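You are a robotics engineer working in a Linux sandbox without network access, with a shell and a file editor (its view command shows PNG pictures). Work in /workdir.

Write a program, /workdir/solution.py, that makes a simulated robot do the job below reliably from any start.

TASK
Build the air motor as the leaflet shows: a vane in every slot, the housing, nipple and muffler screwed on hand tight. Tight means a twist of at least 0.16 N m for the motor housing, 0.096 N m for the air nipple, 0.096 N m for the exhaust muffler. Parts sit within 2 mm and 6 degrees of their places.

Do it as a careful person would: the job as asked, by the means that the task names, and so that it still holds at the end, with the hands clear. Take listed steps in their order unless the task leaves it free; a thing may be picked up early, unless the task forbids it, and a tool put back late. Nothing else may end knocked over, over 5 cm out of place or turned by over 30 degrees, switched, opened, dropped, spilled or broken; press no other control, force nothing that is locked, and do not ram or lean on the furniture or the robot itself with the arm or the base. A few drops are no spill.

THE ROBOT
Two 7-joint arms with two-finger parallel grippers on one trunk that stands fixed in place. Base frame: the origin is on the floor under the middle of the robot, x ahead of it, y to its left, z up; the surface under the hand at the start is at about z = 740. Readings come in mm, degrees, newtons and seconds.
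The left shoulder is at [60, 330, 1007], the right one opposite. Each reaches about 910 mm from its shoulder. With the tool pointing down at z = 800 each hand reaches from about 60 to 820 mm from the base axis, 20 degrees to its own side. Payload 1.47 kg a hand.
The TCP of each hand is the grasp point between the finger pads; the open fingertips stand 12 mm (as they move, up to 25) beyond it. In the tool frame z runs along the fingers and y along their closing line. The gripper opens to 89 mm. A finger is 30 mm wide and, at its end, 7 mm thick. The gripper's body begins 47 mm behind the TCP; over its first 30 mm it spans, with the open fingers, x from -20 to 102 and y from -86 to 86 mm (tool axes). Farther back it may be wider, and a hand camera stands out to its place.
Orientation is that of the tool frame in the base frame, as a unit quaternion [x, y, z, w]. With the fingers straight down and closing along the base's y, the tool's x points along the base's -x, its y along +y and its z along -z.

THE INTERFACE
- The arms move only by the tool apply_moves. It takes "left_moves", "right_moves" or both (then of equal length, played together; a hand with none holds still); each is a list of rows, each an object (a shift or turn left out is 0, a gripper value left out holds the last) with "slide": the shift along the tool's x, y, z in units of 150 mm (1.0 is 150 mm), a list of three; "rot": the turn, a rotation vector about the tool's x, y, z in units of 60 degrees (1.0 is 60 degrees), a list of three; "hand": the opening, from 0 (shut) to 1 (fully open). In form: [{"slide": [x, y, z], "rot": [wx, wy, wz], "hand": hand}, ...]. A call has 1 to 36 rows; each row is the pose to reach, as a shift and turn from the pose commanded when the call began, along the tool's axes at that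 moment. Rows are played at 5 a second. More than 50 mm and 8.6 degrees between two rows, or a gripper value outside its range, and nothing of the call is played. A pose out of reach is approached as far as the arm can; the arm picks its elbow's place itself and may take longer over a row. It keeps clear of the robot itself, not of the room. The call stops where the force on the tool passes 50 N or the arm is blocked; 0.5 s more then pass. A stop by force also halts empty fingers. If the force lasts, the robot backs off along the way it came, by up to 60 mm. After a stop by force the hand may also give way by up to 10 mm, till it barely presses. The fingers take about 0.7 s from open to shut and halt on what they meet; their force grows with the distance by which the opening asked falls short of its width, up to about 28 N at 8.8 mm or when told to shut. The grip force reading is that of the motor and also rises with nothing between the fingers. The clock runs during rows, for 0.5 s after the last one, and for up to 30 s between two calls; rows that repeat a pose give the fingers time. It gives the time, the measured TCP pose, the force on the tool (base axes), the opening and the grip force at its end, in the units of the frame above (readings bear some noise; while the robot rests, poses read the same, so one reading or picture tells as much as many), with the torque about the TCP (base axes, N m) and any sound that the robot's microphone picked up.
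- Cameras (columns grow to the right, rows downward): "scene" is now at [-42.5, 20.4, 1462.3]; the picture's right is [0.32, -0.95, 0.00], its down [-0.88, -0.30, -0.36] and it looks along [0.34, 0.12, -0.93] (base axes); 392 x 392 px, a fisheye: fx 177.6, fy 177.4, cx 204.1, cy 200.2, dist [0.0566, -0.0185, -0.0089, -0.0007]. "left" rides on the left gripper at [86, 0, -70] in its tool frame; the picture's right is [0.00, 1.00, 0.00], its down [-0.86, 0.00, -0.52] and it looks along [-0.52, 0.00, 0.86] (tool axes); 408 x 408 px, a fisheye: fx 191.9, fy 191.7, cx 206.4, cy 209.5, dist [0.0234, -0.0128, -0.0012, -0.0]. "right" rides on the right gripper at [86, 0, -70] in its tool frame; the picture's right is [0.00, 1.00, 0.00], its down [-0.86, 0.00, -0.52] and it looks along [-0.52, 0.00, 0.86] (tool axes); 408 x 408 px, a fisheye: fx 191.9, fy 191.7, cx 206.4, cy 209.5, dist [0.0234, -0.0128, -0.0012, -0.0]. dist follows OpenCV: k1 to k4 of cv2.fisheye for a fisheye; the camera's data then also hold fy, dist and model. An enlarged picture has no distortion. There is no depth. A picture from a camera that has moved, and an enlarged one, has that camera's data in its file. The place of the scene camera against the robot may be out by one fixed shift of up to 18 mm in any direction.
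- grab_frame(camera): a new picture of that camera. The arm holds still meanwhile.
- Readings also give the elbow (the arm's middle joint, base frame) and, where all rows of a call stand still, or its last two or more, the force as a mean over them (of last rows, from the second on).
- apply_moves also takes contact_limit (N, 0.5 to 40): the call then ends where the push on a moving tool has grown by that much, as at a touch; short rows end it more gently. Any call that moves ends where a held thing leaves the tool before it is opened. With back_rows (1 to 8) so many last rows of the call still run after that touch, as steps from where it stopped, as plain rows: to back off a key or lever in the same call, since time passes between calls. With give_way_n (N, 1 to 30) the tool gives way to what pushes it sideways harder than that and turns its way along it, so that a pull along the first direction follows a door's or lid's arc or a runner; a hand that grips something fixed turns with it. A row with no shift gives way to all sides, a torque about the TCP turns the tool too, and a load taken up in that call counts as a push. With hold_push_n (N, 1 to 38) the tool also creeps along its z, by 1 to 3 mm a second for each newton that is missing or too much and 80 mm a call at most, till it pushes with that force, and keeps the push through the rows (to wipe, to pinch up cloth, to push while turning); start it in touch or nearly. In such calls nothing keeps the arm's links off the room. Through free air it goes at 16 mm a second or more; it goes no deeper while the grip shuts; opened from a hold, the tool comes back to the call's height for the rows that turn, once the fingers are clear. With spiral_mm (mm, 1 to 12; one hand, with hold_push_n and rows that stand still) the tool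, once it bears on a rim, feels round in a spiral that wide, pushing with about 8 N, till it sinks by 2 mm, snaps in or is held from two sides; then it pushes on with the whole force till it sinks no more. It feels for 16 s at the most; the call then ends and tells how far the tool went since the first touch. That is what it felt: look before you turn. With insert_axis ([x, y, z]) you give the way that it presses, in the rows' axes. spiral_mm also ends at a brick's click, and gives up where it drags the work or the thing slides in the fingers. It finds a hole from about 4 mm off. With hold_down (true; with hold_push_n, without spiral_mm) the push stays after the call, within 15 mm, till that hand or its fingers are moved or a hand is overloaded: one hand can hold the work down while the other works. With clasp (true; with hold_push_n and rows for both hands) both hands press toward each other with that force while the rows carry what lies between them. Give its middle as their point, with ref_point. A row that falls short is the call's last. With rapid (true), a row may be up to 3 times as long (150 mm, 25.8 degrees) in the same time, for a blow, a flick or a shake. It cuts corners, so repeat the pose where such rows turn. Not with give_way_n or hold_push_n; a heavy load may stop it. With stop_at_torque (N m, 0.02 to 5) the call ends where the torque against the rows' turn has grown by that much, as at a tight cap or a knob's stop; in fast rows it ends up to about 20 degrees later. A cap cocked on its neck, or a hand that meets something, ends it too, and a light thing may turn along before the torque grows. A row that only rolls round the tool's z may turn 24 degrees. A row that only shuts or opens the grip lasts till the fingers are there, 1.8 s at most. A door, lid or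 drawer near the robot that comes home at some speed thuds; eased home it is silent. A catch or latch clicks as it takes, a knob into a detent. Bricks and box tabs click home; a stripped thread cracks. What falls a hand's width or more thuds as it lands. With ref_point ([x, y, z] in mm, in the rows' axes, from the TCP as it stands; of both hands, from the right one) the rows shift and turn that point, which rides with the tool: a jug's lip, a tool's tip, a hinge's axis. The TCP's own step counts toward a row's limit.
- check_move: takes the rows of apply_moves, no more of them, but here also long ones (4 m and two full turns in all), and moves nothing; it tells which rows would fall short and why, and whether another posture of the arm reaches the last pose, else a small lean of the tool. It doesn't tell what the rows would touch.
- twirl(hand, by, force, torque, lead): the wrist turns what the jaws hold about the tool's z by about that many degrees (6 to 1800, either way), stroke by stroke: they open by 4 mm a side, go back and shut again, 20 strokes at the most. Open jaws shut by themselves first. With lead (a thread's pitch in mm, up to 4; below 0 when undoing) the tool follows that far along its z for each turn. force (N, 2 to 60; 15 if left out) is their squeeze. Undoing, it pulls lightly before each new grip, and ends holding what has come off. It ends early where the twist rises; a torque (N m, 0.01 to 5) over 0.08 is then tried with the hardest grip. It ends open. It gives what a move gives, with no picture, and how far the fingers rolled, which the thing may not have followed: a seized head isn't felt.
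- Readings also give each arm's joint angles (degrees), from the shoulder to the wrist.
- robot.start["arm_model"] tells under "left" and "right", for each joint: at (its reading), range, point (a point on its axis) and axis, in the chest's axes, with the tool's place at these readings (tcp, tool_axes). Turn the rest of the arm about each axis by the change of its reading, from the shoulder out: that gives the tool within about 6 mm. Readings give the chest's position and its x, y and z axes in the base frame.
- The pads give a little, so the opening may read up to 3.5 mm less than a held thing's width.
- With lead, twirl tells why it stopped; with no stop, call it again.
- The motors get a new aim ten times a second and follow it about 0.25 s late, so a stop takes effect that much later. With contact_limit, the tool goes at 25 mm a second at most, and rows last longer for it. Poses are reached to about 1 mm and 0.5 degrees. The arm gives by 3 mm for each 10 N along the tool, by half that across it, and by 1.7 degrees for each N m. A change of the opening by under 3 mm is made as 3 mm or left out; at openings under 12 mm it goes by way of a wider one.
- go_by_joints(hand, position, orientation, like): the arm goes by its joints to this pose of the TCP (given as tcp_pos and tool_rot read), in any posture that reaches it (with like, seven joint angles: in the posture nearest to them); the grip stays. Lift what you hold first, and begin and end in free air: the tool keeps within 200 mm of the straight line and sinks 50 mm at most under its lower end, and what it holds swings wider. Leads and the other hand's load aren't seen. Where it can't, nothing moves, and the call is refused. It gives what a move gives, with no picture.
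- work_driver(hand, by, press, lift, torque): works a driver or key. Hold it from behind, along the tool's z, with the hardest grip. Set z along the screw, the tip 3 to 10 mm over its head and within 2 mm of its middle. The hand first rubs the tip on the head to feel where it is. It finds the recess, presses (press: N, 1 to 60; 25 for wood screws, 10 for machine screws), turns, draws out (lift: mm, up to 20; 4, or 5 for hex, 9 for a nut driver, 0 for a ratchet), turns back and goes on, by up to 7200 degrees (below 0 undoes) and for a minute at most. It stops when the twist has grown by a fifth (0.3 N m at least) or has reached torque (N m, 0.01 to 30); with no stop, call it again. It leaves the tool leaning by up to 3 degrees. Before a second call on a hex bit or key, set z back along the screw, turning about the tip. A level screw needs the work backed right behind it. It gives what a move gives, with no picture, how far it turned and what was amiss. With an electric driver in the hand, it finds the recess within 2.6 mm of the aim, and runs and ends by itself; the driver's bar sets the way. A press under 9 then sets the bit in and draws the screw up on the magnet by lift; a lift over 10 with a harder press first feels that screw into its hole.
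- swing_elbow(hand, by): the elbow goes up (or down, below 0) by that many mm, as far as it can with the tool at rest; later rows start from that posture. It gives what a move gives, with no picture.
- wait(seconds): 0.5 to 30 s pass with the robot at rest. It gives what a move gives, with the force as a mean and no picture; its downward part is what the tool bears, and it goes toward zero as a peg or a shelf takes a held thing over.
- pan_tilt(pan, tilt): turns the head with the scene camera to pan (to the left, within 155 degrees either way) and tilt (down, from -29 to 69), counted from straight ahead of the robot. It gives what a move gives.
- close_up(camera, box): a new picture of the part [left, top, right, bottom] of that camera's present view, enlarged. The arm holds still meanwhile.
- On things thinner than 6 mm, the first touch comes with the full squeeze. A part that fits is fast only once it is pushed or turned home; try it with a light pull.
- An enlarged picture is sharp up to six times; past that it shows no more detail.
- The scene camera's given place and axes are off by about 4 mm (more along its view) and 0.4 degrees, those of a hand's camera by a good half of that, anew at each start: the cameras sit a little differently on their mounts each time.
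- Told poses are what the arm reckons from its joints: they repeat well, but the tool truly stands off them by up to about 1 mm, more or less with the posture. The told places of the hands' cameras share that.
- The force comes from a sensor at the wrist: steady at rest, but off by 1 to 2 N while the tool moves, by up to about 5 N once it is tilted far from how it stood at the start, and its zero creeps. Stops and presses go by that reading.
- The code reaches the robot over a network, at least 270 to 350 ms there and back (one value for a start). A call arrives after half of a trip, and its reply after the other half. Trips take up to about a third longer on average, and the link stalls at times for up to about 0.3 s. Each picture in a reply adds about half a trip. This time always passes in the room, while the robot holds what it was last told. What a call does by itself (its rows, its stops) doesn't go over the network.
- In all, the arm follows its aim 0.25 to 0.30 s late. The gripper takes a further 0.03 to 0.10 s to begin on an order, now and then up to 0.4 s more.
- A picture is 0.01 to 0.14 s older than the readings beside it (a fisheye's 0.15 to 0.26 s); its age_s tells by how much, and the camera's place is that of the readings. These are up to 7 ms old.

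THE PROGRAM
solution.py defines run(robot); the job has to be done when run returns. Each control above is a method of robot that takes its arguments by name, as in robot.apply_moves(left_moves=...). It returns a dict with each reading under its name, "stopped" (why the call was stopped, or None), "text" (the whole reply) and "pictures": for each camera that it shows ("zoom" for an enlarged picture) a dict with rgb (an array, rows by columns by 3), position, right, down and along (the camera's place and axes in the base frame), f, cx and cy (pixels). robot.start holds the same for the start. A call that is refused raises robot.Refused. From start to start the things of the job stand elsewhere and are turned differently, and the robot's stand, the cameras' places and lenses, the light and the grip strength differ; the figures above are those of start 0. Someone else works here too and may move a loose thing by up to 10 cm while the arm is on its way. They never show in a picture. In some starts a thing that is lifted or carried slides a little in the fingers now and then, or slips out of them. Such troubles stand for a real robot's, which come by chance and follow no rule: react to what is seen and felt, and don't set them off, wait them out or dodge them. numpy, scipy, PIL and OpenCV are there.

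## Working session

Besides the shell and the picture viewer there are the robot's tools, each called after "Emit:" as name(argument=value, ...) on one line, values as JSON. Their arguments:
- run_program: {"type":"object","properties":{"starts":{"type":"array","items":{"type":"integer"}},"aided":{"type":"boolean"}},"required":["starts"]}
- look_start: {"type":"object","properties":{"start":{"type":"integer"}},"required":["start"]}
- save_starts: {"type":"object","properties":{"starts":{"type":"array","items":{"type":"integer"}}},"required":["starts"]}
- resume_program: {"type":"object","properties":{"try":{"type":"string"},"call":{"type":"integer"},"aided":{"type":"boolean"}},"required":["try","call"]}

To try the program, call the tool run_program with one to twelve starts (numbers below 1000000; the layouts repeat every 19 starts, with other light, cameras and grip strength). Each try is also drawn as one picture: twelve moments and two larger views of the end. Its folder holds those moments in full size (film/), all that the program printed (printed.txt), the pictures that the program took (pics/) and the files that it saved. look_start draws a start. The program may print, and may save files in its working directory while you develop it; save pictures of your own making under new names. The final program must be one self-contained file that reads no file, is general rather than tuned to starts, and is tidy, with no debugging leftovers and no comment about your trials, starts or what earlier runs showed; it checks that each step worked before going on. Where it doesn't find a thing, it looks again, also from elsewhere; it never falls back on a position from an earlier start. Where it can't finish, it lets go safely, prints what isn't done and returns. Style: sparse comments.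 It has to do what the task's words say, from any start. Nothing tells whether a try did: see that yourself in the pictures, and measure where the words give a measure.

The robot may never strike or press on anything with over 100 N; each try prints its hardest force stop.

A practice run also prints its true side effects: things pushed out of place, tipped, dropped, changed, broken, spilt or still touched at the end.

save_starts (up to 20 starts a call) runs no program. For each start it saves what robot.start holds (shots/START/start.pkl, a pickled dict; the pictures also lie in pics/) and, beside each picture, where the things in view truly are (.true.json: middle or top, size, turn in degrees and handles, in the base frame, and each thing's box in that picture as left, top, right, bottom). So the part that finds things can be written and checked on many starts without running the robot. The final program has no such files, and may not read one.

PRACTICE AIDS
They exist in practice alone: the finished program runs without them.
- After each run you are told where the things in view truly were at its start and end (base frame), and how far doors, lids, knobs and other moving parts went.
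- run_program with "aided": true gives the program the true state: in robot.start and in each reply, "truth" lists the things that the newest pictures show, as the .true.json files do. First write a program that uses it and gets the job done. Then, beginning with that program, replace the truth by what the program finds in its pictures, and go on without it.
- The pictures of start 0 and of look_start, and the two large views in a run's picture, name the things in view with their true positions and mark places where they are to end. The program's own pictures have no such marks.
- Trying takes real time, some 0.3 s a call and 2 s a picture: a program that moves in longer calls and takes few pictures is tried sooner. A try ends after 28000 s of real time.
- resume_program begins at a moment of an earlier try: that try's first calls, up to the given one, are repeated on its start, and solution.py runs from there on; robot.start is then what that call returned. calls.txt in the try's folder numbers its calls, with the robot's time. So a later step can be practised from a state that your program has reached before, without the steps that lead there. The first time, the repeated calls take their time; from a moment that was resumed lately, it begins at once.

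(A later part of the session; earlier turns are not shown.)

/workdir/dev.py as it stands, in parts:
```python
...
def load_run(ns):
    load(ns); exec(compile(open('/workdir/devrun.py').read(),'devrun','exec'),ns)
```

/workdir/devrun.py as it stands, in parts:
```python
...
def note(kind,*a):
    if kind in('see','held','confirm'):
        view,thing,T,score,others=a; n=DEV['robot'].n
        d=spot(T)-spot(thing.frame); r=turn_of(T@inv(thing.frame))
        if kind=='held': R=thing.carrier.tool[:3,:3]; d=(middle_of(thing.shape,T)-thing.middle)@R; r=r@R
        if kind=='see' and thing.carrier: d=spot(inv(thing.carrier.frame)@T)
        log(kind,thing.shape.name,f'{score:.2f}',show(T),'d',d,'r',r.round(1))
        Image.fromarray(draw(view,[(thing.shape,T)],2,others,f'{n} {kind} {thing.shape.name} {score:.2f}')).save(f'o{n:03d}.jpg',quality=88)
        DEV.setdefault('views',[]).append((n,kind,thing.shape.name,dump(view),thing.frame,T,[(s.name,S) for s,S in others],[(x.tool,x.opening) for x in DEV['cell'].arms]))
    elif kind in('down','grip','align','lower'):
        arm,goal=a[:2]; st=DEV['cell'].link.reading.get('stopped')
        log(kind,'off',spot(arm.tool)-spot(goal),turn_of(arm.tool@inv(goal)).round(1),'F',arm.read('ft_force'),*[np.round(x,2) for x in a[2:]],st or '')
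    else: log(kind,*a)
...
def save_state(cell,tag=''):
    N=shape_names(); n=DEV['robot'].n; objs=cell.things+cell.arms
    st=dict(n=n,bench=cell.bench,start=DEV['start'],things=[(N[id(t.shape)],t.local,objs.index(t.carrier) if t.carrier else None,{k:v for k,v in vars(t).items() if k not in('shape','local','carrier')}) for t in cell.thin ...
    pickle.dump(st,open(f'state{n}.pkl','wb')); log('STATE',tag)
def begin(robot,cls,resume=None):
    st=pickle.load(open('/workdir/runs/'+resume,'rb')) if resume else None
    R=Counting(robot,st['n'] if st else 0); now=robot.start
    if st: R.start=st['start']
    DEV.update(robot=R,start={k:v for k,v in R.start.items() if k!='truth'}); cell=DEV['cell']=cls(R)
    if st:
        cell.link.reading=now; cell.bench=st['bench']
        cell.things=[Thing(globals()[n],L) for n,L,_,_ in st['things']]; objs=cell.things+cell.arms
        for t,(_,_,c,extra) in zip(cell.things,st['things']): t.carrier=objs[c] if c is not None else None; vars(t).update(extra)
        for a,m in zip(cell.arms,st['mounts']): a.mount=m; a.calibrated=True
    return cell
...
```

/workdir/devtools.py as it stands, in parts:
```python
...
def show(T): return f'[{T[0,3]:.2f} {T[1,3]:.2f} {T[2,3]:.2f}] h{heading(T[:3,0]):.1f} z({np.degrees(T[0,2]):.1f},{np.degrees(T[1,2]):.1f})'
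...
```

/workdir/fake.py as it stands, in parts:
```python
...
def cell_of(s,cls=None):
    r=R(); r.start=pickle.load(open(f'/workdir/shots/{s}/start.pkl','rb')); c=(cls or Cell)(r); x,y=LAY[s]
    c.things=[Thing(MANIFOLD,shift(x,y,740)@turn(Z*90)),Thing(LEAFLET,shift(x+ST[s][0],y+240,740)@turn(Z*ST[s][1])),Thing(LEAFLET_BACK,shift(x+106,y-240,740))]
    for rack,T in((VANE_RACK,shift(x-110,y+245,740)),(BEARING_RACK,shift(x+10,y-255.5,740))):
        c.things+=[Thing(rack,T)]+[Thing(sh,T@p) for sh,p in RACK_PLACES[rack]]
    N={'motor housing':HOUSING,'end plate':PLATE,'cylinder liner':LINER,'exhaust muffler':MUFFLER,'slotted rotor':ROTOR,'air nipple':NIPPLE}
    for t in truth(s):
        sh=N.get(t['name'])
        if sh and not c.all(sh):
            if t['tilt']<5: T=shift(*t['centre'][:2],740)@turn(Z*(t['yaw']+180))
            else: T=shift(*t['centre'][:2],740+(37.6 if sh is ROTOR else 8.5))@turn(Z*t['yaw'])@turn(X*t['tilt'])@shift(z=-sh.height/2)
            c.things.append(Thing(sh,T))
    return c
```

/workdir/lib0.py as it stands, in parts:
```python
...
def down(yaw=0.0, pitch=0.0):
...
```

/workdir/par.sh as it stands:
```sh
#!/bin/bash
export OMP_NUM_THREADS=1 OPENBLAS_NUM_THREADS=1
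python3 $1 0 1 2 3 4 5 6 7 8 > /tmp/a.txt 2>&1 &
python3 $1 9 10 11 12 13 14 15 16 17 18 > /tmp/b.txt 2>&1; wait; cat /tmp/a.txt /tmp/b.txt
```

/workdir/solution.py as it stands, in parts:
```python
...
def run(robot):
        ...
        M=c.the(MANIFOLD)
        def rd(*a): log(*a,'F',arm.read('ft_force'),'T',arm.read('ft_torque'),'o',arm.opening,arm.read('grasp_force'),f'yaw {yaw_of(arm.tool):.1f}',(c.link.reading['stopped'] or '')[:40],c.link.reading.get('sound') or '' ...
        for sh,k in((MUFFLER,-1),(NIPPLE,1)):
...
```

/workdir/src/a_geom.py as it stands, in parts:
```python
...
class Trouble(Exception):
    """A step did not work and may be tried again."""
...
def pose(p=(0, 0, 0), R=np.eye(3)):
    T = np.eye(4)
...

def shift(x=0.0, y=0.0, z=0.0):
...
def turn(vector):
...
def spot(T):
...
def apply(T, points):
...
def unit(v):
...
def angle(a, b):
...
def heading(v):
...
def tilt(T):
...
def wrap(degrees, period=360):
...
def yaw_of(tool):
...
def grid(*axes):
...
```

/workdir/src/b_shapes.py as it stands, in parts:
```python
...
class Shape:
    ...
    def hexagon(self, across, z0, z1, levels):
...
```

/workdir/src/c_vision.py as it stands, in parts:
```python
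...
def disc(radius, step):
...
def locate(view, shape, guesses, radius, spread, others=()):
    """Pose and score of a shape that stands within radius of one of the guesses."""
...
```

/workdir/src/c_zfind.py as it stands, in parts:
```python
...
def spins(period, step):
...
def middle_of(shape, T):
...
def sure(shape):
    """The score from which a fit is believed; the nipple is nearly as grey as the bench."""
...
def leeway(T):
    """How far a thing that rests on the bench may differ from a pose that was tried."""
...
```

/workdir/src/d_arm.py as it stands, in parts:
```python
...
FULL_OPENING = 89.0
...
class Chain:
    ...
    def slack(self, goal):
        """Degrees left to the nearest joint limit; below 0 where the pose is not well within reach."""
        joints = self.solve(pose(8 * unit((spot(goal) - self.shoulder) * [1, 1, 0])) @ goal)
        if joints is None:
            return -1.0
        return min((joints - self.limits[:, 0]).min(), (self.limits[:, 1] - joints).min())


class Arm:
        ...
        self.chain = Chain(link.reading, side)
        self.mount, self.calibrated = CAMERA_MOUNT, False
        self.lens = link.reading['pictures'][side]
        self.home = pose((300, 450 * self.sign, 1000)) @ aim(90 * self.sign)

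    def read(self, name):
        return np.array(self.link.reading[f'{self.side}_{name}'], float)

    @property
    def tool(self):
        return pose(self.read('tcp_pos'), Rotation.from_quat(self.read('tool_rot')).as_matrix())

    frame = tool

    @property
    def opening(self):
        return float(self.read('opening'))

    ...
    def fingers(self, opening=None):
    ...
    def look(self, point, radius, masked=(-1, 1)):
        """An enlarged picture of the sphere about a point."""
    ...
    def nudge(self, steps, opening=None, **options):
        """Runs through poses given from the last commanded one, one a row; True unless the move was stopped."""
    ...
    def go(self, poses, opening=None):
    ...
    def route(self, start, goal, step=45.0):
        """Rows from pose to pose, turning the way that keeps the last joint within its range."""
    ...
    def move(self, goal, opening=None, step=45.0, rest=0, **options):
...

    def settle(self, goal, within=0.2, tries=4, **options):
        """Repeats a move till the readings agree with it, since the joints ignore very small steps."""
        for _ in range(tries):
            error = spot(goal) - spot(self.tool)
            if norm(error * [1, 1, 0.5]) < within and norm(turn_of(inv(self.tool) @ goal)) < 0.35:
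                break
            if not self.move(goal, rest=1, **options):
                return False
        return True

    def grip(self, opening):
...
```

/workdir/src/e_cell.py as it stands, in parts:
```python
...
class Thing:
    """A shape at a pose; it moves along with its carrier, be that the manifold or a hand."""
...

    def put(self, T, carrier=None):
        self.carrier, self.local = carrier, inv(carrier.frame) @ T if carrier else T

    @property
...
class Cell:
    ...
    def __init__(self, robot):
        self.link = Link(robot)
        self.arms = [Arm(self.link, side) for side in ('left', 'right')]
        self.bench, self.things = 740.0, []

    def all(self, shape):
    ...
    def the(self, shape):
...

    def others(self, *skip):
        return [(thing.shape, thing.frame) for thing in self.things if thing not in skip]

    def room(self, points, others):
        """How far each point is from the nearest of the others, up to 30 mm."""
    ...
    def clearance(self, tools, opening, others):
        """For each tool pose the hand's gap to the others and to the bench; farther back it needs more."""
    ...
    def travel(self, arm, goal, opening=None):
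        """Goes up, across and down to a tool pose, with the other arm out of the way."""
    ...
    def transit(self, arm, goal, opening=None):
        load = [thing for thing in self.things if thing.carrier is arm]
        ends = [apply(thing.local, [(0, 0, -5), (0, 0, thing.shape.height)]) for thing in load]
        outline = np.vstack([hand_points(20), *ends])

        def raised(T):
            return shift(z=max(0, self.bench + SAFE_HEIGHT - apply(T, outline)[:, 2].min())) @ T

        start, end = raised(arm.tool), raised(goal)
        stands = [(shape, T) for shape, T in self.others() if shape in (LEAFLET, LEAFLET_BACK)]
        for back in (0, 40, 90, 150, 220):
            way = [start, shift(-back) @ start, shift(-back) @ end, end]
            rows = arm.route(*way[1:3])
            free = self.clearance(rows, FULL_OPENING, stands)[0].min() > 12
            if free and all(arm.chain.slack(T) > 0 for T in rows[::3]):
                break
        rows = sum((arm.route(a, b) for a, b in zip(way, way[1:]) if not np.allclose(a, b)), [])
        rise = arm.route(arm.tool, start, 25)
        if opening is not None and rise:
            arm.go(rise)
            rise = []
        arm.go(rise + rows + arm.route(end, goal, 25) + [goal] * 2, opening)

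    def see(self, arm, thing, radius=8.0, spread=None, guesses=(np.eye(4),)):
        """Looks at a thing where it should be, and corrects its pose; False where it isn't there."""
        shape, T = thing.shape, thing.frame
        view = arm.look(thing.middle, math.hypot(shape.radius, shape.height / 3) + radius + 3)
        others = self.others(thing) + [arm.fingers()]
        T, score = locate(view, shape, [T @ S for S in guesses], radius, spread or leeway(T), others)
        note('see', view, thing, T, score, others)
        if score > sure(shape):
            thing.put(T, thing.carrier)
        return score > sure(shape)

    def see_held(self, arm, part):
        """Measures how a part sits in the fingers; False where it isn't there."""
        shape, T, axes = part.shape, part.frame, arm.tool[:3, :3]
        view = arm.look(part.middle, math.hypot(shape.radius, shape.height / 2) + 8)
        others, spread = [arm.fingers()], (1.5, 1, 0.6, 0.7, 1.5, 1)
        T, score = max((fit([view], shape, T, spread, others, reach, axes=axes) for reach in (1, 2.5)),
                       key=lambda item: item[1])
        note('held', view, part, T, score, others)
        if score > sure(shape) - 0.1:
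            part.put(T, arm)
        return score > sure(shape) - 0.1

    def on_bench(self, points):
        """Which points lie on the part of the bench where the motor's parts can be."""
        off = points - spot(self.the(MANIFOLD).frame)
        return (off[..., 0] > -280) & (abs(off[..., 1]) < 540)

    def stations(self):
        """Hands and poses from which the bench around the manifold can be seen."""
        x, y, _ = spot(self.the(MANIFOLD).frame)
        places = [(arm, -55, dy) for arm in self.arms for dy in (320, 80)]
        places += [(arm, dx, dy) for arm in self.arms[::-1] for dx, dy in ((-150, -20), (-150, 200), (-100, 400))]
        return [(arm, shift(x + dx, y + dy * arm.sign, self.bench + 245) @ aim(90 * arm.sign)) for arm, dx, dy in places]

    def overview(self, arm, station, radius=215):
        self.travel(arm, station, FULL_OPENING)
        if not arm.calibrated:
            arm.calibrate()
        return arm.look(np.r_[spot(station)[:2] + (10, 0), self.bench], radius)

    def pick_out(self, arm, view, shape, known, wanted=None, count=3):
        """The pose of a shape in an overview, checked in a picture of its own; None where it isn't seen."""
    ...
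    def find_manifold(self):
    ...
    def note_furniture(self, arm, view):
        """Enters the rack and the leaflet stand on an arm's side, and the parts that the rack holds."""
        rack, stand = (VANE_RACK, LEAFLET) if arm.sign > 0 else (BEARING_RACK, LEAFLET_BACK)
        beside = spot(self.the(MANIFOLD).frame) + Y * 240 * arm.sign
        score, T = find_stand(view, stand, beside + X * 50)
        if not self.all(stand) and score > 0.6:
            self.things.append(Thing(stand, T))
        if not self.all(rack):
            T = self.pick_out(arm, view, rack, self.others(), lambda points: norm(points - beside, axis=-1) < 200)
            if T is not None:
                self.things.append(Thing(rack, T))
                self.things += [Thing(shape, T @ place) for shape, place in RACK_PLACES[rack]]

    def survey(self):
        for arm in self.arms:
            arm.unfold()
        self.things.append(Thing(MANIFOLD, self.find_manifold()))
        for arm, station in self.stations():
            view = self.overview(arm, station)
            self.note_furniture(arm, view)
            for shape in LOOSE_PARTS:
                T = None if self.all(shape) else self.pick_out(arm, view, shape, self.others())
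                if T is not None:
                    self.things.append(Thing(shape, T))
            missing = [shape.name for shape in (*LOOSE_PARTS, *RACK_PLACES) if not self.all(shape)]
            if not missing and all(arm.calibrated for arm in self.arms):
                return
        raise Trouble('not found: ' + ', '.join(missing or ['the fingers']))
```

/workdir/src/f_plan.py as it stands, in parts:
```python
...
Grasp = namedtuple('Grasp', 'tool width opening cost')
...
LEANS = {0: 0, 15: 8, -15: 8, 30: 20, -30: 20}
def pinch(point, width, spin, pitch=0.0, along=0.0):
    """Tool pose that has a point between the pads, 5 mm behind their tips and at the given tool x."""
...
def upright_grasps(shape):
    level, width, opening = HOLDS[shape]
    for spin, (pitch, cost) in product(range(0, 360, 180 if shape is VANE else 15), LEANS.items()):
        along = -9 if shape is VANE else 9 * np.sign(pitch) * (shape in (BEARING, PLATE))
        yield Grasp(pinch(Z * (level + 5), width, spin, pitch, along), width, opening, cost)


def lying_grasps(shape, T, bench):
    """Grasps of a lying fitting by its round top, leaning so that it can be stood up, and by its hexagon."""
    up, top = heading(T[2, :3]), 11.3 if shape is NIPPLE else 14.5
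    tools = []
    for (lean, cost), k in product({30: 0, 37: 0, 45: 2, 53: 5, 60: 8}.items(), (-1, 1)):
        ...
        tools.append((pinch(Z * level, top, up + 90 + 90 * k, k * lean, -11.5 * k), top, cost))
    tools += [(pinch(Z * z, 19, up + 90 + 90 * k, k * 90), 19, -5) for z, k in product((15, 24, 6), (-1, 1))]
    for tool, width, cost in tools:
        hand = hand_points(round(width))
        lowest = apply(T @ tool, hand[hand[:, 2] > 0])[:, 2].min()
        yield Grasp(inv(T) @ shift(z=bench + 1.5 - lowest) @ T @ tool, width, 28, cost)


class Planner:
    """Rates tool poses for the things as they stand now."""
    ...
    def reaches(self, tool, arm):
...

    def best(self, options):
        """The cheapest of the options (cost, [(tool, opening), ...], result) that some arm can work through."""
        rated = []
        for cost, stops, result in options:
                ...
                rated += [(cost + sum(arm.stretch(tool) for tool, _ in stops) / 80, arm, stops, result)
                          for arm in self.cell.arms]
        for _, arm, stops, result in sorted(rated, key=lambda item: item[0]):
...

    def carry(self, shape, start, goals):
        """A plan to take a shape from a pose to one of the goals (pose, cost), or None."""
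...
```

```bash
cd /workdir && cp -r src old/src_a && python3 - <<'EOF'
s=open('src/e_cell.py').read()
s=s.replace('''    def put(self, T, carrier=None):
        self.carrier, self.local = carrier, inv(carrier.frame) @ T if carrier else T
''','''    def put(self, T, carrier=None):
        self.carrier, self.local, self.lost = carrier, inv(carrier.frame) @ T if carrier else T, False
''')
s=s.replace('''        self.bench, self.things = 740.0, []
''','''        self.bench, self.centre, self.things = 740.0, None, []
''')
s=s.replace('''    def others(self, *skip):
        return [(thing.shape, thing.frame) for thing in self.things if thing not in skip]
''','''    def carried(self, carrier):
        return [thing for thing in self.things if thing.carrier is carrier]

    def others(self, *skip):
        return [(thing.shape, thing.frame) for thing in self.things if thing not in skip and not thing.lost]
''')
s=s.replace('''        load = [thing for thing in self.things if thing.carrier is arm]
        ends = [apply(thing.local, [(0, 0, -5), (0, 0, thing.shape.height)]) for thing in load]''','''        ends = [apply(thing.local, [(0, 0, -5), (0, 0, thing.shape.height)]) for thing in self.carried(arm)]''')
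a=s.index("    def see(self"); b=s.index("    def see_held")
s=s[:a]+'''    def see(self, arm, thing, radius=8.0, spread=None, guesses=(np.eye(4),)):
        """Looks at a thing where it should be, and corrects its pose; False where it isn't there."""
        shape, T = thing.shape, thing.frame
        view = arm.look(thing.middle, math.hypot(shape.radius, shape.height / 3) + radius + 3)
        others = self.others(thing) + [arm.fingers()]
        T, score = locate(view, shape, [T @ S for S in guesses], radius, spread or leeway(T), others)
        note('see', view, thing, T, score, others)
        if score > sure(shape):
            thing.put(T, thing.carrier)
        return score > sure(shape)

    def expect(self, arm, thing, *arguments):
        if not self.see(arm, thing, *arguments):
            thing.lost = thing.carrier is None
            raise Trouble(f'the {thing.shape.name} is not where it was')

    def see_manifold(self, arm):
        self.expect(arm, self.the(MANIFOLD), 6, (6, 6, 2, 0.3, 0.3, 8), [turn(Z * a) for a in (0, -7, 7, -15, 15)])

'''+s[b:]
s=s.replace('''        off = points - spot(self.the(MANIFOLD).frame)
''','''        off = points - self.centre
''').replace('''        x, y, _ = spot(self.the(MANIFOLD).frame)
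        places''','''        x, y, _ = self.centre
        places''').replace("beside = spot(self.the(MANIFOLD).frame) + Y","beside = self.centre + Y")
s=s.replace('''        self.travel(arm, station, FULL_OPENING)
''','''        self.travel(arm, station, None if self.carried(arm) else FULL_OPENING)
''')
s=s.replace('''                self.things.append(Thing(rack, T))
                self.things += [Thing(shape, T @ place) for shape, place in RACK_PLACES[rack]]''','''                self.things.append(Thing(rack, T))
                self.things += [Thing(shape, T @ place, self.the(rack)) for shape, place in RACK_PLACES[rack]]''')
s=s.replace('''        self.things.append(Thing(MANIFOLD, self.find_manifold()))
''','''        self.things = [Thing(MANIFOLD, self.find_manifold())]
        self.centre = spot(self.the(MANIFOLD).frame) * [1, 1, 0] + Z * self.bench
''')
s+='''
    def find_again(self, thing):
        """Looks for a lost thing, first around where it was."""
        last = thing.middle
        near = [(arm, pose(np.r_[last[:2] - (dx, 0), self.bench + 245]) @ aim(90 * arm.sign))
                for dx in (30, 110) for arm in sorted(self.arms, key=lambda arm: -arm.sign * last[1])]
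        stands = [(shape, T) for shape, T in self.others() if shape in (LEAFLET, LEAFLET_BACK)]
        near = [(arm, T) for arm, T in near if arm.chain.slack(T) > 6 and self.clearance([T], FULL_OPENING, stands)[0] > 12]
        for arm, station in near[:2] + self.stations():
            view = self.overview(arm, station)
            T = self.pick_out(arm, view, thing.shape, self.others(thing, *self.carried(thing)))
            if T is not None:
                return thing.put(T)
        raise Trouble(f'the {thing.shape.name} is not to be seen')
'''
open('src/e_cell.py','w').write(s)

s=open('src/f_plan.py').read()
s=s.replace('''    for spin, (pitch, cost) in product(range(0, 360, 180 if shape is VANE else 15), LEANS.items()):
        along = -9 if shape is VANE else 9 * np.sign(pitch) * (shape in (BEARING, PLATE))
        yield Grasp(pinch(Z * (level + 5), width, spin, pitch, along), width, opening, cost)
''','''    for spin, (pitch, cost) in product(range(0, 360, 180 if shape is VANE else 15), LEANS.items()):
        sides = {-9: 0, 9: 12} if shape is VANE else {9 * np.sign(pitch) * (shape in (BEARING, PLATE)): 0}
        for along, extra in sides.items():
            yield Grasp(pinch(Z * (level + 5), width, spin, pitch, along), width, opening, cost + extra)
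''')
s=s.replace('''    for tool, width, cost in tools:
        hand''','''    end = turn(X * 0)
    for spin, along, (pitch, cost) in product((90, 270), (0, -9, 9), LEANS.items()):
        over = pinch(middle_of(shape, T), shape.height, heading(T[:3, 2]) + spin, pitch, along)
        tools.append((inv(T) @ over, shape.height, 20 + cost + abs(along)))
    for tool, width, cost in tools:
        hand'''.replace("    end = turn(X * 0)\n",""))
s=s.replace("@ T @ tool, width, 28, cost)","@ T @ tool, width, max(28, width + 10), cost)")
s=s.replace("leaning so that it can be stood up, and by its hexagon.","leaning so that it can be stood up, by its hexagon and by its ends.")
s=s.replace('''    def best(self, options):''','''    def best(self, options, arms=None):''').replace("for arm in self.cell.arms]","for arm in arms or self.cell.arms]")
open('src/f_plan.py','w').write(s)

s=open('devrun.py').read()
s=s.replace("st=dict(n=n,bench=cell.bench,","st=dict(n=n,bench=cell.bench,centre=cell.centre,").replace("cell.bench=st['bench']","cell.bench=st['bench']; cell.centre=st.get('centre')")
open('devrun.py','w').write(s)
s=open('fake.py').read()
s=s.replace("    c.things=[Thing(MAN","    c.centre=np.array([x,y,740.]); c.things=[Thing(MAN")
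open('fake.py','w').write(s)
EOF
cat > src/g_hands.py <<'EOF'


# ---------------------------------------------------------------- picking and placing

class Handling(Cell):
    def seize(self, part, arm, grasp):
        """Closes a hand on a part, after a last look at it from just above."""
        before = part.frame
        tool = before @ grasp.tool
        top = apply(before, [(0, 0, 0), (0, 0, part.shape.height)])[:, 2].max()
        rise = max(40, top + 25 - apply(tool, Z * tip(grasp.opening))[2])
        self.travel(arm, shift(z=rise) @ tool, grasp.opening)
        self.expect(arm, part, 12, (3, 3, 0.3, 1, 1, 1) if part.shape is VANE else None)
        k = 0 if tilt(before) < 10 else 2
        spin = wrap(heading(part.frame[:3, k]) - heading(before[:3, k])) * bool(part.shape.period)
        if norm(part.middle - middle_of(part.shape, before)) > 7 or abs(spin) > 12:
            raise Trouble(f'the {part.shape.name} has moved')
        tool = pose(part.middle) @ turn(Z * spin) @ pose(-middle_of(part.shape, before)) @ tool
        self.descend(arm, tool, rise - 15)
        width = arm.grip(0)
        note('grip', arm, tool, width)
        if not max(0.4, grasp.width - 5) < width < grasp.width + 2:
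            raise Trouble(f'the fingers missed the {part.shape.name}')
        self.take(arm, part)

    def descend(self, arm, tool, height):
        """Comes straight down to a tool pose, feeling for anything in the way."""
        near, close = shift(z=height) @ tool, shift(z=5) @ tool
        arm.move(near, rest=1)
        arm.settle(near, 0.5)
        arm.play(arm.route(near, close, 5) + arm.route(close, tool, 1.7) + [tool], contact_limit=4)
        note('down', arm, tool)
        if spot(arm.tool)[2] - spot(tool)[2] > 3:
            raise Trouble('the fingers came down on something')
        arm.settle(tool, 0.4, 2, contact_limit=4)

    def take(self, arm, part):
        """Notes that the fingers hold a part; they have pushed it to their middle and squared it up."""
        local = inv(arm.tool) @ part.frame
        middle, axis = middle_of(part.shape, local), local[:3, 2]
        square = turn(np.degrees(np.cross(axis, unit(axis * ([1, 0, 1] if abs(axis[1]) < 0.7 else Y)))))
        part.put(arm.tool @ pose(middle * [1, 0, 1]) @ square @ pose(-middle) @ local, arm)

    def pick(self, part, plan):
        note('plan', part.shape.name, plan.arm.side, show(part.frame @ plan.grasp.tool), show(plan.goal @ plan.grasp.tool))
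        self.seize(part, plan.arm, plan.grasp)
        plan.arm.lift(20, 5)

    def check_held(self, arm, part):
        if not self.see_held(arm, part):
            raise Trouble(f'the {part.shape.name} is not in the fingers as it was')

    def lower(self, arm, part, path, heights):
        """Lowers the held part along path(z), slowly at the given heights; gives the height reached."""
        floor = spot(path(0))[2]
        z, rows = spot(part.frame)[2] - floor, []
        while z > heights[-1]:
            z = max(heights[-1], z - np.clip(min(z - h for h in heights if z > h - 3) / 2, 1, 5))
            rows.append(path(z) @ inv(part.local))
        arm.play(rows + rows[-1:], contact_limit=4)
        note('lower', arm, rows[-1], spot(part.frame)[2] - floor)
        return spot(part.frame)[2] - floor

    def release(self, arm, part, T, carrier=None):
        arm.grip(max(arm.opening + 10, 13))
        part.put(T, carrier)
        arm.lift(45, 8, rest=2)

    def free_places(self, part):
        """Poses in which a part could rest on a clear patch of the bench, the handiest first."""
        T = part.frame
        if tilt(T) > 45:
            rest = pose(-part.middle * [1, 1, 0]) @ T
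        else:
            rest = shift(z=self.bench) @ turn(Z * heading(T[:3, 0]))
        places = self.centre * [1, 1, 0] + grid(np.arange(-190, -60, 30), np.arange(-240, 241, 30), [0])
        rooms = self.room(places[:, None] + disc(part.shape.radius + 20, 10) + Z * (self.bench + 5), self.others(part))
        costs = norm(places - self.centre * [1, 1, 0] + X * 140, axis=1) / 20 - rooms.min(1)
        for k in np.argsort(costs)[:12:3]:
            if rooms[k].min() > 5:
                yield from (pose(places[k]) @ S @ rest for S in spins(part.shape.period and 360, 30))

    def set_down(self, arm, part, T):
        self.travel(arm, shift(z=35) @ T @ inv(part.local))
        self.check_held(arm, part)
        if self.lower(arm, part, lambda z: shift(z=z) @ T, (0, -3)) > 4:
            raise Trouble(f'something is in the way of the {part.shape.name}')
        self.release(arm, part, T)

    def fetch(self, part, goals):
        """Takes a part so that the hand can bring it to one of the goals, by way of the bench if need be."""
        planner = Planner(self, part)
        plan = planner.carry(part.shape, part.frame, goals)
        for T in () if plan else self.free_places(part):
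            first = planner.carry(part.shape, part.frame, [(T, 0)])
            plan = first and planner.carry(part.shape, T, goals)
            if plan:
                self.pick(part, first)
                self.set_down(first.arm, part, T)
                break
        if not plan:
            raise Trouble(f'no hand can bring the {part.shape.name} to its place')
        self.pick(part, plan)
EOF
python3 - <<'EOF'
s=open('/workdir/src/d_arm.py').read()
s=s.replace('''    def settle(self''','''    def lift(self, height, step, rest=0):
        goal = shift(z=height) @ self.tool
        self.go(self.route(self.tool, goal, step) + [goal] * rest)

    def settle(self''')
open('/workdir/src/d_arm.py','w').write(s)
EOF
cat > src/h_job.py <<'EOF'


# ---------------------------------------------------------------- the job

# Heights on the base: of the first look, of the rims that are met, of letting go, and of the seat.
Way = namedtuple('Way', 'hover rims drops seat x swerve', defaults=(0, 0))
LOWER_BEARING = Way(82, (34,), (31.4,), 26)
LINER_WAY = Way(82, (PIN_TOP,), (34,), 34)
ROTOR_WAY = Way(82, (62.4, 34), (26.6,), 26.6, swerve=-1.5)
VANE_WAY = Way(70, (43.2,), (17.1, 22.1, 25.6, 30.6), 7.6, 14.3)
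PLATE_WAY = Way(125, (106, PIN_TOP), (70,), 70)
UPPER_BEARING = Way(125, (106, 84.2), (82.2,), 76)
HOUSING_WAY = Way(125, (76, 45, 34), (27.3,), 27.3)
NIPPLE_WAY = Way(50, (DECK,), (17.7,), 17.7, PORT_X)
MUFFLER_WAY = Way(50, (DECK,), (17.7,), 17.7, -PORT_X)

# The part's place and final height, the fingertips' height, the width gripped, the longest stroke and the twist to reach.
Thread = namedtuple('Thread', 'x seat level width opening strokes twist')
THREADS = {HOUSING: Thread(0, 22.6, 64, 64.7, 75, (92, 70, 50, 30), 0.26),
           NIPPLE: Thread(PORT_X, 13.8, 26, 17, 25, (54, 48), 0.16),
           MUFFLER: Thread(-PORT_X, 13.8, 26, 17, 25, (54, 48), 0.16)}
SPARE_TURN = 10
PROBES = [(0, 0), (0, 0), (0.7, 0), (-0.7, 0), (0, 0.7), (0, -0.7)]


class Job(Handling):
    def places(self, part, way):
        """The base that takes a part, and the poses (with their costs) in which it may be let go there."""
        if part.shape is VANE:
            rotor = self.the(ROTOR)
            free = [S for S in spins(360, 60) if all(angle(S[:3, 0], spot(vane.local) * [1, 1, 0]) > 30
                                                     for vane in self.carried(rotor))]
            return rotor, [(S @ shift(way.x, 0, z) @ F, (z - way.drops[0]) / 2)
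                           for S, z, F in product(free, way.drops, spins(360, 180))]
        keyed = part.shape.period == 360
        return self.the(MANIFOLD), [(shift(way.x, 0, way.drops[0]) @ S, 0) for S in spins(0 if keyed else 360, 15)]

    def see_base(self, arm, base):
        self.see_manifold(arm)
        if base.shape is ROTOR:
            base.local = shift(z=ROTOR_WAY.seat) @ turn(Z * heading(base.local[:3, 0]))
            self.expect(arm, base, 2, (1, 1, 0.05, 0.1, 0.1, 8), [turn(Z * a) for a in range(-24, 25, 6)])

    def align(self, arm, part, base, place, within):
        """Brings the held part to a place on the base, going by what the camera sees of both."""
        for _ in range(3):
            self.see_base(arm, base)
            goal = base.frame @ place @ inv(part.local)
            error = norm(spot(inv(base.frame @ place) @ part.frame)[:2])
            note('align', arm, goal, error)
            if error > within:
                arm.settle(goal, 0.25)
            if error < max(within, 1.0):
                return

    def insert(self, arm, part, way, base, place):
        drop, entry = place[2, 3], way.rims[0] + 5

        def at(z, probe=(0, 0)):
            return shift(*probe, z - drop) @ shift(way.swerve * np.clip((z - 37) / 5, 0, 1)) @ place

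        self.travel(arm, base.frame @ at(way.hover) @ inv(part.local))
        self.check_held(arm, part)
        self.align(arm, part, base, at(way.hover), 2)
        for k, probe in enumerate(PROBES):
            arm.go(arm.route(arm.tool, base.frame @ at(entry) @ inv(part.local), 8))
            arm.nudge([np.eye(4)])
            self.check_held(arm, part)
            self.align(arm, part, base, at(entry, probe), 0.25)
            if self.lower(arm, part, lambda z: base.frame @ at(z, probe), (*way.rims, drop - 2)) < drop + 2:
                return self.release(arm, part, base.frame @ at(way.seat), base)
        raise Trouble(f'the {part.shape.name} does not go in')

    def height_of(self, arm, part):
        """The height at which a mounted part is seen on its base, or None."""
        self.see_base(arm, part.carrier)
        seat, play = part.local, 1.5 if part.shape is VANE else 0.3
        turns = spins(60, 7.5) if part.shape.period == 60 else [np.eye(4)]
        seen = self.see(arm, part, 1, (play, play, 2, 1, 1, 5), [shift(z=z) @ S for z in (0, 2) for S in turns])
        height, spin = part.local[2, 3], heading(part.local[:3, 0])
        part.local = pose(spot(seat)) @ turn(Z * spin) if part.shape.period == 60 else seat
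        return height if seen else None

    def mount(self, part, way):
        base, places = self.places(part, way)
        if part.carrier is not base:
            if part.carrier not in self.arms:
                self.fetch(part, [(base.frame @ place, cost) for place, cost in places])
            arm, place = Planner(self, part).best(
                ((cost, [(base.frame @ place @ inv(part.local), part.carrier.opening + 8)], place) for place, cost in places),
                [part.carrier])
            if not arm:
                raise Trouble(f'the hand cannot bring the {part.shape.name} to its place')
            self.insert(arm, part, way, base, place)
        height = self.height_of(min(self.arms, key=lambda arm: norm(spot(arm.tool) - part.middle)), part)
        note('SEAT', part.shape.name, height, way.seat)
        if height is None or abs(height - way.seat) > 2.5:
            raise Trouble(f'the {part.shape.name} is not on its seat')

    def stroke_plan(self, planner, manifold, thread):
        """The hand, first tool pose on the manifold and length of the strokes that screw a part down."""
        def tool(spin):
            return pinch((thread.x, 0, thread.level + 5), thread.width, spin)

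        for stroke in thread.strokes:
            steps = np.linspace(0, stroke + SPARE_TURN, 2 + stroke // 15)
            arm, spin = planner.best((0, [(manifold @ tool(spin - step), thread.opening) for step in steps], spin)
                                     for spin in range(0, 360, 6))
            if arm:
                return arm, tool(spin), stroke
        return None

    def screw(self, part):
        manifold, thread = self.the(MANIFOLD), THREADS[part.shape]
        plan = self.stroke_plan(Planner(self, part), manifold.frame, thread)
        if not plan:
            raise Trouble(f'no hand can turn the {part.shape.name}')
        arm, first, stroke = plan
        note('strokes', arm.side, yaw_of(manifold.frame @ first), stroke)
        self.travel(arm, manifold.frame @ shift(z=50) @ first, thread.opening)
        self.see_manifold(arm)
        first = manifold.frame @ first
        self.descend(arm, first, 40)
        for _ in range(1600 // stroke):
            zero = arm.read('ft_torque')[2]
            if not thread.width - 4 < arm.grip(thread.width - 4.6) < thread.width + 4:
                raise Trouble(f'the fingers missed the {part.shape.name}')
            rolls = [*np.linspace(6, stroke, 2 + stroke // 22), stroke]
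            free = arm.nudge([turn(Z * a) for a in rolls], stop_at_torque=0.08)
            note('stroke', arm.opening, arm.read('ft_torque')[2] - zero, arm.read('ft_force'), free)
            tight = not free and self.tighten(arm, yaw_of(first) - stroke - SPARE_TURN, zero + thread.twist)
            arm.grip(thread.opening)
            if tight:
                break
            if free:
                arm.nudge([turn(Z * -a) for a in rolls])
            arm.settle(first, 0.7)
        else:
            raise Trouble(f'the {part.shape.name} does not get tight')
        arm.lift(50, 8, rest=2)
        part.local = shift(z=thread.seat - part.local[2, 3]) @ part.local
        height = self.height_of(arm, part)
        note('SEAT', part.shape.name, height, thread.seat)
        if height is None or height > thread.seat + 2:
            raise Trouble(f'the {part.shape.name} is not screwed home')

    def tighten(self, arm, last_yaw, twist):
        """Turns on in small steps with the hardest grip; True once the twist is there."""
        arm.grip(0)
        while wrap(yaw_of(arm.tool) - last_yaw) > 1.5:
            arm.nudge([turn(Z * 2.5)] * 3)
            note('tighten', arm.opening, arm.read('ft_torque')[2], twist)
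            if arm.read('ft_torque')[2] > twist:
                return True
        return False

    def place_manifold(self):
        """Slides the manifold a little where the hands could not turn the parts that are screwed on."""
        manifold = self.the(MANIFOLD)
        start, planner = manifold.frame, Planner(self, *self.things)

        def workable(T):
            return all(any(all(planner.reaches(T @ pinch((x, 0, 31), 17, spin + a), arm) for a in (-32, 0, 32))
                           for arm in self.arms) for x, spin in ((PORT_X, 180), (-PORT_X, 0)))

        if workable(start):
            return
        loose = self.others(*(thing for thing in self.things if thing.rests_on(manifold)))
        outline = grid(np.linspace(-82, 82, 21), np.linspace(-33, 33, 9), [5])
        for step in sorted(disc(130, 10), key=lambda step: (norm(spot(start) + step - self.centre) > 42, norm(step))):
            goal = pose(step) @ start
            way = np.array([apply(pose(step * t) @ start, outline) for t in (0.5, 1)])
            if self.room(way, loose).min() < 4 or not workable(pose(-4 * X) @ pose(8 * X) @ goal):
                continue
            grasps = [Grasp(pinch((x, 0, 13), 66, spin, pitch), 66, 80, cost + abs(x) / 30)
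                      for x, spin, (pitch, cost) in product((-60, -30, 60), (0, 180), LEANS.items())]
            arm, grasp = Planner(self).best((grasp.cost, [(start @ grasp.tool, 80)], grasp) for grasp in grasps)
            if arm:
                self.seize(manifold, arm, grasp)
                goal = pose((spot(goal) - spot(manifold.frame)) * [1, 1, 0]) @ arm.tool
                arm.play(arm.route(arm.tool, goal, 4) + [goal], contact_limit=15)
                self.release(arm, manifold, manifold.frame)
                return self.see_manifold(arm)
        raise Trouble('the manifold is out of reach')

    def recover(self):
        for arm in self.arms:
            for part in self.carried(arm):
                if arm.grip(0) < 0.8 or part.shape is MANIFOLD:
                    part.put(part.frame)
                    part.lost = True
            if not self.carried(arm):
                arm.grip(max(arm.opening + 10, 20))

    def persist(self, step, *arguments):
        """Does a step, clearing up and trying again where it goes wrong."""
        for tries_left in range(6)[::-1]:
            try:
                for thing in self.things:
                    if thing.lost:
                        self.find_again(thing)
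                if self.things:
                    self.place_manifold()
                return step(*arguments)
            except Trouble as trouble:
                note('TROUBLE', trouble)
                self.recover()
                if not tries_left:
                    raise

    def steps(self):
        bearings = self.all(BEARING)
        yield 'first bearing', self.mount, bearings[0], LOWER_BEARING
        yield 'liner', self.mount, self.the(LINER), LINER_WAY
        yield 'rotor', self.mount, self.the(ROTOR), ROTOR_WAY
        for k, vane in enumerate(self.all(VANE)):
            yield f'vane {k + 1}', self.mount, vane, VANE_WAY
        yield 'end plate', self.mount, self.the(PLATE), PLATE_WAY
        yield 'second bearing', self.mount, bearings[1], UPPER_BEARING
        for shape, way in ((HOUSING, HOUSING_WAY), (NIPPLE, NIPPLE_WAY), (MUFFLER, MUFFLER_WAY)):
            yield f'putting on the {shape.name}', self.mount, self.the(shape), way
            yield f'screwing down the {shape.name}', self.screw, self.the(shape)
EOF
python3 - <<'EOF'
s=open('/workdir/src/e_cell.py').read()
s=s.replace('''    @property
    def frame(self):''','''    def rests_on(self, base):
        return self is base or isinstance(self.carrier, Thing) and self.carrier.rests_on(base)

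    @property
    def frame(self):''')
open('/workdir/src/e_cell.py','w').write(s)
s=open('/workdir/src/h_job.py').read()
s=s.replace("workable(pose(-4 * X) @ pose(8 * X) @ goal)","workable(shift(5) @ goal)")
open('/workdir/src/h_job.py','w').write(s)
EOF
cat > t8.py <<'EOF'
from fake import *
import sys,time
def pitch_of(T): return np.degrees(np.arcsin(-T[2,0]))
class Dry(Job):
    o=''
    def seize(s,part,arm,grasp): s.o+=f' SLIDE {arm.side[0]}'; raise StopIteration
    def pick(s,part,plan):
        a,b=part.frame@plan.grasp.tool,plan.goal@plan.grasp.tool; s.last=plan
        s.o+=f' {part.shape.name[:3]} {plan.arm.side[0]}{yaw_of(a):.0f}>{yaw_of(b):.0f}/{pitch_of(b):.0f}'+('*' if plan.grasp.cost>=12 else '')
    def set_down(s,arm,part,T): part.put(T); s.o+=' =>'
for s in map(int,sys.argv[1:]):
    c=cell_of(s,Dry); M=c.the(MANIFOLD); t=time.time()
    try: c.place_manifold()
    except StopIteration:
        import traceback; L=sys.exc_info()[2].tb_next.tb_frame.f_locals; c.o+=str(L['step']); M.put(L['goal'])
    for name,f,part,*way in c.steps():
        if way:
            base,places=c.places(part,way[0])
            try:
                c.fetch(part,[(base.frame@p,k) for p,k in places]); P=inv(base.frame)@c.last.goal
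            except Trouble as e: c.o+=f' {part.shape.name[:3]} NONE'; P=places[0][0]
            P=P.copy(); P[2,3]=way[0].seat; part.put(base.frame@P,base)
        else:
            p=c.stroke_plan(Planner(c,part),M.frame,THREADS[part.shape]); c.o+=f' [{p[0].side[0]}{p[2]}]' if p else ' [NONE]'
            part.local[2,3]=THREADS[part.shape].seat
    print(f'{s}:',c.o,f'{time.time()-t:.0f}s',flush=True)
EOF
./par.sh t8.py
```

```text
0:  bea r90>90/0 lin l31>-255/0 rot r-93>-90/0 van l0>15/0 van l0>-45/0 van l-180>-105/0 van r0>75/15 van l-180>-165/-15 van l-180>-225/-15 end l25>25/0 => end r-95>90/0 bea r60>60/0 hou r63>60/0 [r92] nip r47>-15/45 [l54] muf r-151>30/37 [r54] 28s
1:  bea r90>90/0 lin r-46>75/0 rot r-97>-90/0 van l0>-15/0 van l0>45/0 van l-180>-135/0 van l-180>-255/0 van l0>-75/0 van l-180>-15/0* end l-33>-255/0 bea r15>15/0 hou r-153>-150/0 [r92] nip r-33>57/0 => nip l57>-30/37 [r54] muf NONE [r54] 23s
2:  bea r90>90/0 lin l33>-120/0 rot l-90>-90/0 van l0>-0/0 van l0>60/0 van l-180>-240/0 van l0>-60/0 van l-180>-120/0 van l-180>-0/0* end l-146>90/0 bea r45>45/0 hou r58>60/0 [r92] nip r-125>-30/37 [l54] muf r-102>30/37 [r54] 23s
3:  SLIDE r[-20  40   0] bea r90>90/0 lin r-11>75/0 rot r46>45/15 van r0>-0/0 van r0>60/0 van l0>-60/15 van l-180>-180/-15 van l-180>-240/-15 van l-180>-180/0 => van r-180>-120/-15 end l-119>-255/-15 bea r-165>-165/-15 hou r-166>-165/-15 [r92] nip r83>83/0* => nip l-187>-30/37 [l54] muf r-199>-79/6 => muf r-259>30/37 [r54] 35s
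4:  bea l90>-240/-15 lin l73>45/0 rot l-1>-0/0 van l-180>-90/0 van l-180>90/0 van l-180>30/0 van l0>-30/15 van l0>30/0* van l0>-30/15* end l-236>-225/0 bea r0>-0/0 hou r-49>-45/0 [r70] nip r-62>-30/37 [l54] muf l-186>30/30 [l54] 30s
5:  bea l-90>-90/0 lin l-36>-240/0 rot l-91>-90/0 van l-180>-135/0 van l-180>-255/0 van l-180>45/0 van l-180>-75/0 van l-180>-195/0* van l-180>-195/-15 end l-152>-90/0 bea r60>60/0 hou l53>60/0 [l92] nip l87>-30/37 [l54] muf r-89>30/37 [l54] 29s
6:  bea r90>90/0 lin l-142>-240/0 rot r-267>-270/0 van l0>-15/0 van l0>45/0 van l-180>-135/0 van l-180>-255/0 van l-180>-75/0 van l-180>-15/0* end l-35>75/0 bea r60>60/0 hou l-59>-60/0 [l92] nip l-182>-30/37 [l54] muf r-255>45/37 [r54] 28s
7:  bea l90>90/0 lin l-128>-240/0 rot l-263>-270/0 van l-180>-150/0 van l-180>-210/0 van l-180>-90/0 van l-180>90/0 van l0>30/0 van l0>-30/15 end l-33>90/0 bea r30>30/15 hou l-101>-105/0 [l92] nip l-151>-30/37 [l54] muf l-238>30/30 [l54] 31s
8:  bea r90>90/0 lin l11>-240/0 rot r-83>-90/0 van l0>30/0 van l-180>-150/0 van l-180>-210/0 van l-180>-90/0 van l-180>90/0 van l-180>-210/0* end l-266>-255/0 bea r60>60/0 hou r8>15/0 [l92] nip l-142>-45/37 [l54] muf r35>-150/-60 [r54] 31s
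9:  bea r90>90/0 lin r-156>90/0 rot r-264>90/0 van l0>30/0 van l-180>-150/0 van l0>-90/0 van l0>90/0 van r0>-30/15 van r0>-210/15 end l-184>90/0 bea r60>60/0 hou r59>60/0 [r92] nip r-254>-30/37 [r54] muf r-35>-35/6 => muf r-215>30/37 [r54] 28s
10:  bea l90>-255/-15 lin l31>-105/0 rot r-141>-135/-15 van l-180>-150/0 van l-180>-210/0 van l-180>-90/0 van l-180>90/0 van l0>-30/0 van l0>30/0 end l25>-255/0 bea r30>30/30* hou l-110>-105/0 [l92] nip l-153>-30/37 [l54] muf r-141>45/37 [l54] 29s
11:  bea r90>90/0 lin l23>75/0 rot r-96>-90/0 van l0>15/0 van l-180>-165/0 van l-180>-225/0 van l-180>75/0 van l-180>-45/0 van l-180>-105/0 end l-84>90/0 bea r0>-0/0 hou l-98>-105/0 [l92] nip l-185>-30/37 [l54] muf r-58>30/37 [l54] 24s
12:  bea r90>90/0 lin l-74>-255/0 rot r-90>-90/0 van l0>30/0 van l-180>-150/0 van l0>-90/0 van l-180>-210/0 van l-180>90/0 van l-180>-210/0* end l-244>-105/0 bea r45>45/0 hou r-62>-60/0 [r92] nip r-157>-30/37 [l54] muf r-181>-121/6 => muf r59>45/37 [r54] 32s
13:  bea r-255>-255/0 lin l-46>-45/0 rot r-88>-90/0 van l0>-0/0 van l0>60/0 van l-180>-240/0 van l-180>-120/0 van l-180>-60/0 van l-180>-0/0* end l-91>-255/0 bea r-255>-255/0 hou l-245>-240/0 [r70] nip l-252>-30/37 [l54] muf r-127>-127/6 => muf l53>30/37 [r54] 28s
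14:  bea r90>90/0 lin l-201>90/0 rot l88>90/0 van l0>15/0 van l-180>-165/0 van l-180>-225/0 van l-180>-45/0 van l-180>75/0 van l-180>-105/0 end l-89>90/0 bea r0>-0/0 hou l65>60/0 [l92] nip r-84>-30/37 [l54] muf l32>30/45 [l54] 29s
15:  bea r90>90/0 lin l-182>90/0 rot l-86>-90/0 van l0>15/0 van l-180>-165/0 van l-180>-225/0 van l-180>75/0 van l-180>-45/0 van l-180>-105/0 end l40>90/0 bea r-255>-255/0 hou r61>60/0 [l92] nip r-86>-30/37 [l54] muf r-3>-3/0* => muf r-93>45/37 [l54] 29s
16:  bea r60>75/0 lin l-111>90/0 rot r-94>-90/0 van l0>30/0 van l-180>-150/0 van l-180>-210/0 van l-180>-90/0 van l-180>90/0 van l-180>-210/0* end l-135>90/0 bea r0>-0/0 hou r64>60/0 [l92] nip r-123>-123/0 => nip l-123>-30/37 [l54] muf r-187>-127/6 => muf l53>30/37 [l54] 32s
17:  bea r90>90/0 lin l-227>90/0 rot r89>-270/0 van l0>-15/0 van l0>45/0 van l-180>-135/0 van l-180>-255/0 van l-180>-75/0 van l-180>-15/0* end l25>-90/0 bea r45>45/0 hou r67>60/0 [r92] nip l-259>-30/37 [l54] muf r-38>30/37 [r54] 30s
18:  bea r60>75/15 lin l-183>90/0 rot r45>45/15 van l-180>-180/0 van l-180>-240/0 van l-180>60/0 van l-180>0/0 van l-180>-120/0 van l-180>-60/0 end l-48>-90/0 bea r-150>-150/-15 hou l54>60/0 [l92] nip r-160>-130/0 => nip l50>-30/37 [l54] muf r-117>-117/6 => muf l63>30/37 [l54] 31s
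```

```bash
cd /workdir && python3 - <<'EOF'
s=open('src/f_plan.py').read()
s=s.replace("19, -5) for z, k in product((15, 24, 6), (-1, 1))]","19, abs(z - 15) / 3 - 5) for z, k in product((15, 23, 7, 29, 0), (-1, 1))]")
s=s.replace("max(28, width + 10)","max(26, width + 10 * (width > 30))")
open('src/f_plan.py','w').write(s)
s=open('src/d_arm.py').read()
s=s.replace("pose(8 * unit(","pose(4 * unit(")
open('src/d_arm.py','w').write(s)
s=open('src/h_job.py').read()
s=s.replace("sorted(disc(130, 10), key=lambda step: (norm(spot(start) + step - self.centre) > 42, norm(step)))","sorted(disc(130, 7), key=lambda step: (norm(spot(start) + step - self.centre) > 45, norm(step)))")
s=s.replace("enumerate(self.all(VANE))","enumerate(self.all(VANE)[::-1])")
open('src/h_job.py','w').write(s)
EOF
./par.sh t8.py | sed 's/bea.*rot//' 
```

```text
0:   r-93>-90/0 van l-180>-45/0 van l-180>15/0 van l-180>-105/0 van r0>75/15 van r-180>-165/0 van r-180>-225/0 end l-20>-195/0 bea r60>60/0 hou r63>60/0 [r92] nip r47>-15/45 [l54] muf r-151>30/37 [r54] 30s
1:   r-97>-90/0 van l-180>-135/0 van l0>-15/0 van l0>45/0 van l-180>-255/0 van l0>-75/0 van l0>-15/0* end l-33>-255/0 bea r15>15/0 hou r-153>-150/0 [r92] nip r-33>57/0 => nip l57>-30/37 [r54] muf r-127>-127/6 => muf l53>30/37 [r54] 33s
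2:   l-90>-90/0 van l-180>-240/0 van l-180>60/0 van l0>-0/0 van l0>-60/0 van l-180>-120/0 van l0>-0/0* end l-146>90/0 bea r45>45/0 hou r58>60/0 [r92] nip r-125>-30/37 [l54] muf r-102>30/37 [r54] 25s
3:  SLIDE r[-21 -14   0]  r-269>90/0 van l-180>-0/15 van l0>-60/15 van r0>60/15 van r0>-240/15 van r0>-180/0 van r-180>-120/0 end l-104>-240/-15 bea r45>45/0 hou r59>60/0 [r92] nip NONE [r54] muf r-19>71/-6 => muf l71>15/45 [r54] 29s
4:   l-1>-0/0 van l0>30/0 van l0>-90/0 van l-180>90/0 van l-180>-30/15 van l-180>30/0* van l-180>-30/15* end l-236>-225/0 bea r0>-0/0 hou r-49>-45/0 [r70] nip r-62>-30/37 [l54] muf l-186>30/30 [l54] 31s
5:   l-91>-90/0 van l0>45/0 van l-180>-135/0 van l-180>-255/0 van l-180>-75/0 van l-180>-195/0* van l-180>-195/-15 end l-152>-90/0 bea r60>60/0 hou l53>60/0 [l92] nip l87>-30/37 [l54] muf r-89>30/37 [l54] 31s
6:   r-267>-270/0 van l-180>-135/0 van l-180>-255/0 van l-180>45/0 van l-180>-15/0 van l0>-75/0 van l0>-15/0* end l-35>75/0 bea r60>60/0 hou l-59>-60/0 [l92] nip l-182>-30/37 [l54] muf r-255>45/37 [r54] 29s
7:   l-263>-270/0 van l0>30/0 van l-180>-150/0 van l-180>-210/0 van l-180>-90/0 van l-180>90/0 van l-180>-30/15 end l-33>90/0 bea r30>30/15 hou l-101>-105/0 [l92] nip l-151>-30/37 [l54] muf l-238>30/30 [l54] 31s
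8:   r-83>-90/0 van l-180>-150/0 van l-180>-210/0 van l-180>-90/0 van l0>30/0 van l0>90/0 van r0>-30/0 end l-266>-255/0 bea r60>60/0 hou r8>15/0 [l92] nip l-142>-45/37 [l54] muf l-145>15/37 [r54] 31s
9:   r-264>90/0 van l-180>-150/0 van l0>30/0 van l0>-90/0 van l0>90/0 van r0>-30/0 van r-180>-210/0 end l-184>90/0 bea r60>60/0 hou r59>60/0 [r92] nip r-254>-30/37 [r54] muf r-35>-35/6 => muf r-215>30/37 [r54] 31s
10:   r-141>-135/-15 van l0>-30/0 van l0>30/0 van l-180>-150/0 van l-180>-210/0 van l-180>-90/0 van l-180>90/0 end l25>-255/0 bea r-150>-150/-15 hou l-110>-105/0 [l92] nip l-153>-30/37 [l54] muf r-141>45/37 [l54] 32s
11:   r-96>-90/0 van l0>15/0 van l-180>-165/0 van l-180>-225/0 van l-180>75/0 van l-180>-45/0 van l-180>-105/0 end l-84>90/0 bea r0>-0/0 hou l-98>-105/0 [l92] nip l-185>-30/37 [l54] muf r-58>30/37 [l54] 26s
12:   r-90>-90/0 van l-180>-150/0 van l-180>-210/0 van l0>30/0 van l0>-90/0 van l0>90/0 van r0>-30/0 end l-244>-105/0 bea r45>45/0 hou r-62>-60/0 [r92] nip r-157>-30/37 [l54] muf r-181>-121/6 => muf r59>45/37 [r54] 33s
13:   r-88>-90/0 van l-180>-240/0 van l-180>60/0 van l-180>-0/0 van l-180>-120/0 van l0>-60/0 van l0>-0/0* end l-91>-255/0 bea r-255>-255/0 hou l-245>-240/0 [r70] nip l-252>-30/37 [l54] muf r-127>-127/6 => muf l53>30/37 [r54] 30s
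14:   l88>90/0 van l0>15/0 van l-180>-165/0 van l-180>-225/0 van l-180>-45/0 van l-180>75/0 van l-180>-105/0 end l-89>90/0 bea r0>-0/0 hou l65>60/0 [l92] nip r-84>-30/37 [l54] muf l32>30/45 [l54] 31s
15:   l-86>-90/0 van l-180>-165/0 van l-180>-225/0 van l-180>75/0 van l-180>-45/0 van l-180>15/0 van l-180>-105/0 end l40>90/0 bea r-255>-255/0 hou r61>60/0 [l92] nip r-86>-30/37 [l54] muf r-3>-3/0* => muf r-93>45/37 [l54] 29s
16:   r-94>-90/0 van l0>30/0 van l-180>-150/0 van l-180>-210/0 van l-180>-90/0 van l-180>90/0 van r0>-30/0 end l-135>90/0 bea r0>-0/0 hou r64>60/0 [l92] nip r-123>-123/0 => nip l-123>-30/37 [l54] muf r-187>-127/6 => muf l53>30/37 [l54] 33s
17:   r89>-270/0 van l-180>-135/0 van l-180>-255/0 van l0>-15/0 van l0>45/0 van l0>-75/0 van l0>-15/0* end l25>-90/0 bea r45>45/0 hou r67>60/0 [r92] nip l-259>-30/37 [l54] muf r-38>30/37 [r54] 31s
18:   r45>45/15 van l-180>-180/0 van l-180>-240/0 van l-180>60/0 van l-180>0/0 van l-180>-120/0 van l-180>-60/0 end l-48>-90/0 bea r-150>-150/-15 hou l54>60/0 [l92] nip r-160>-130/0 => nip l50>-30/37 [l54] muf r-117>-117/6 => muf l63>30/37 [l54] 32s
```

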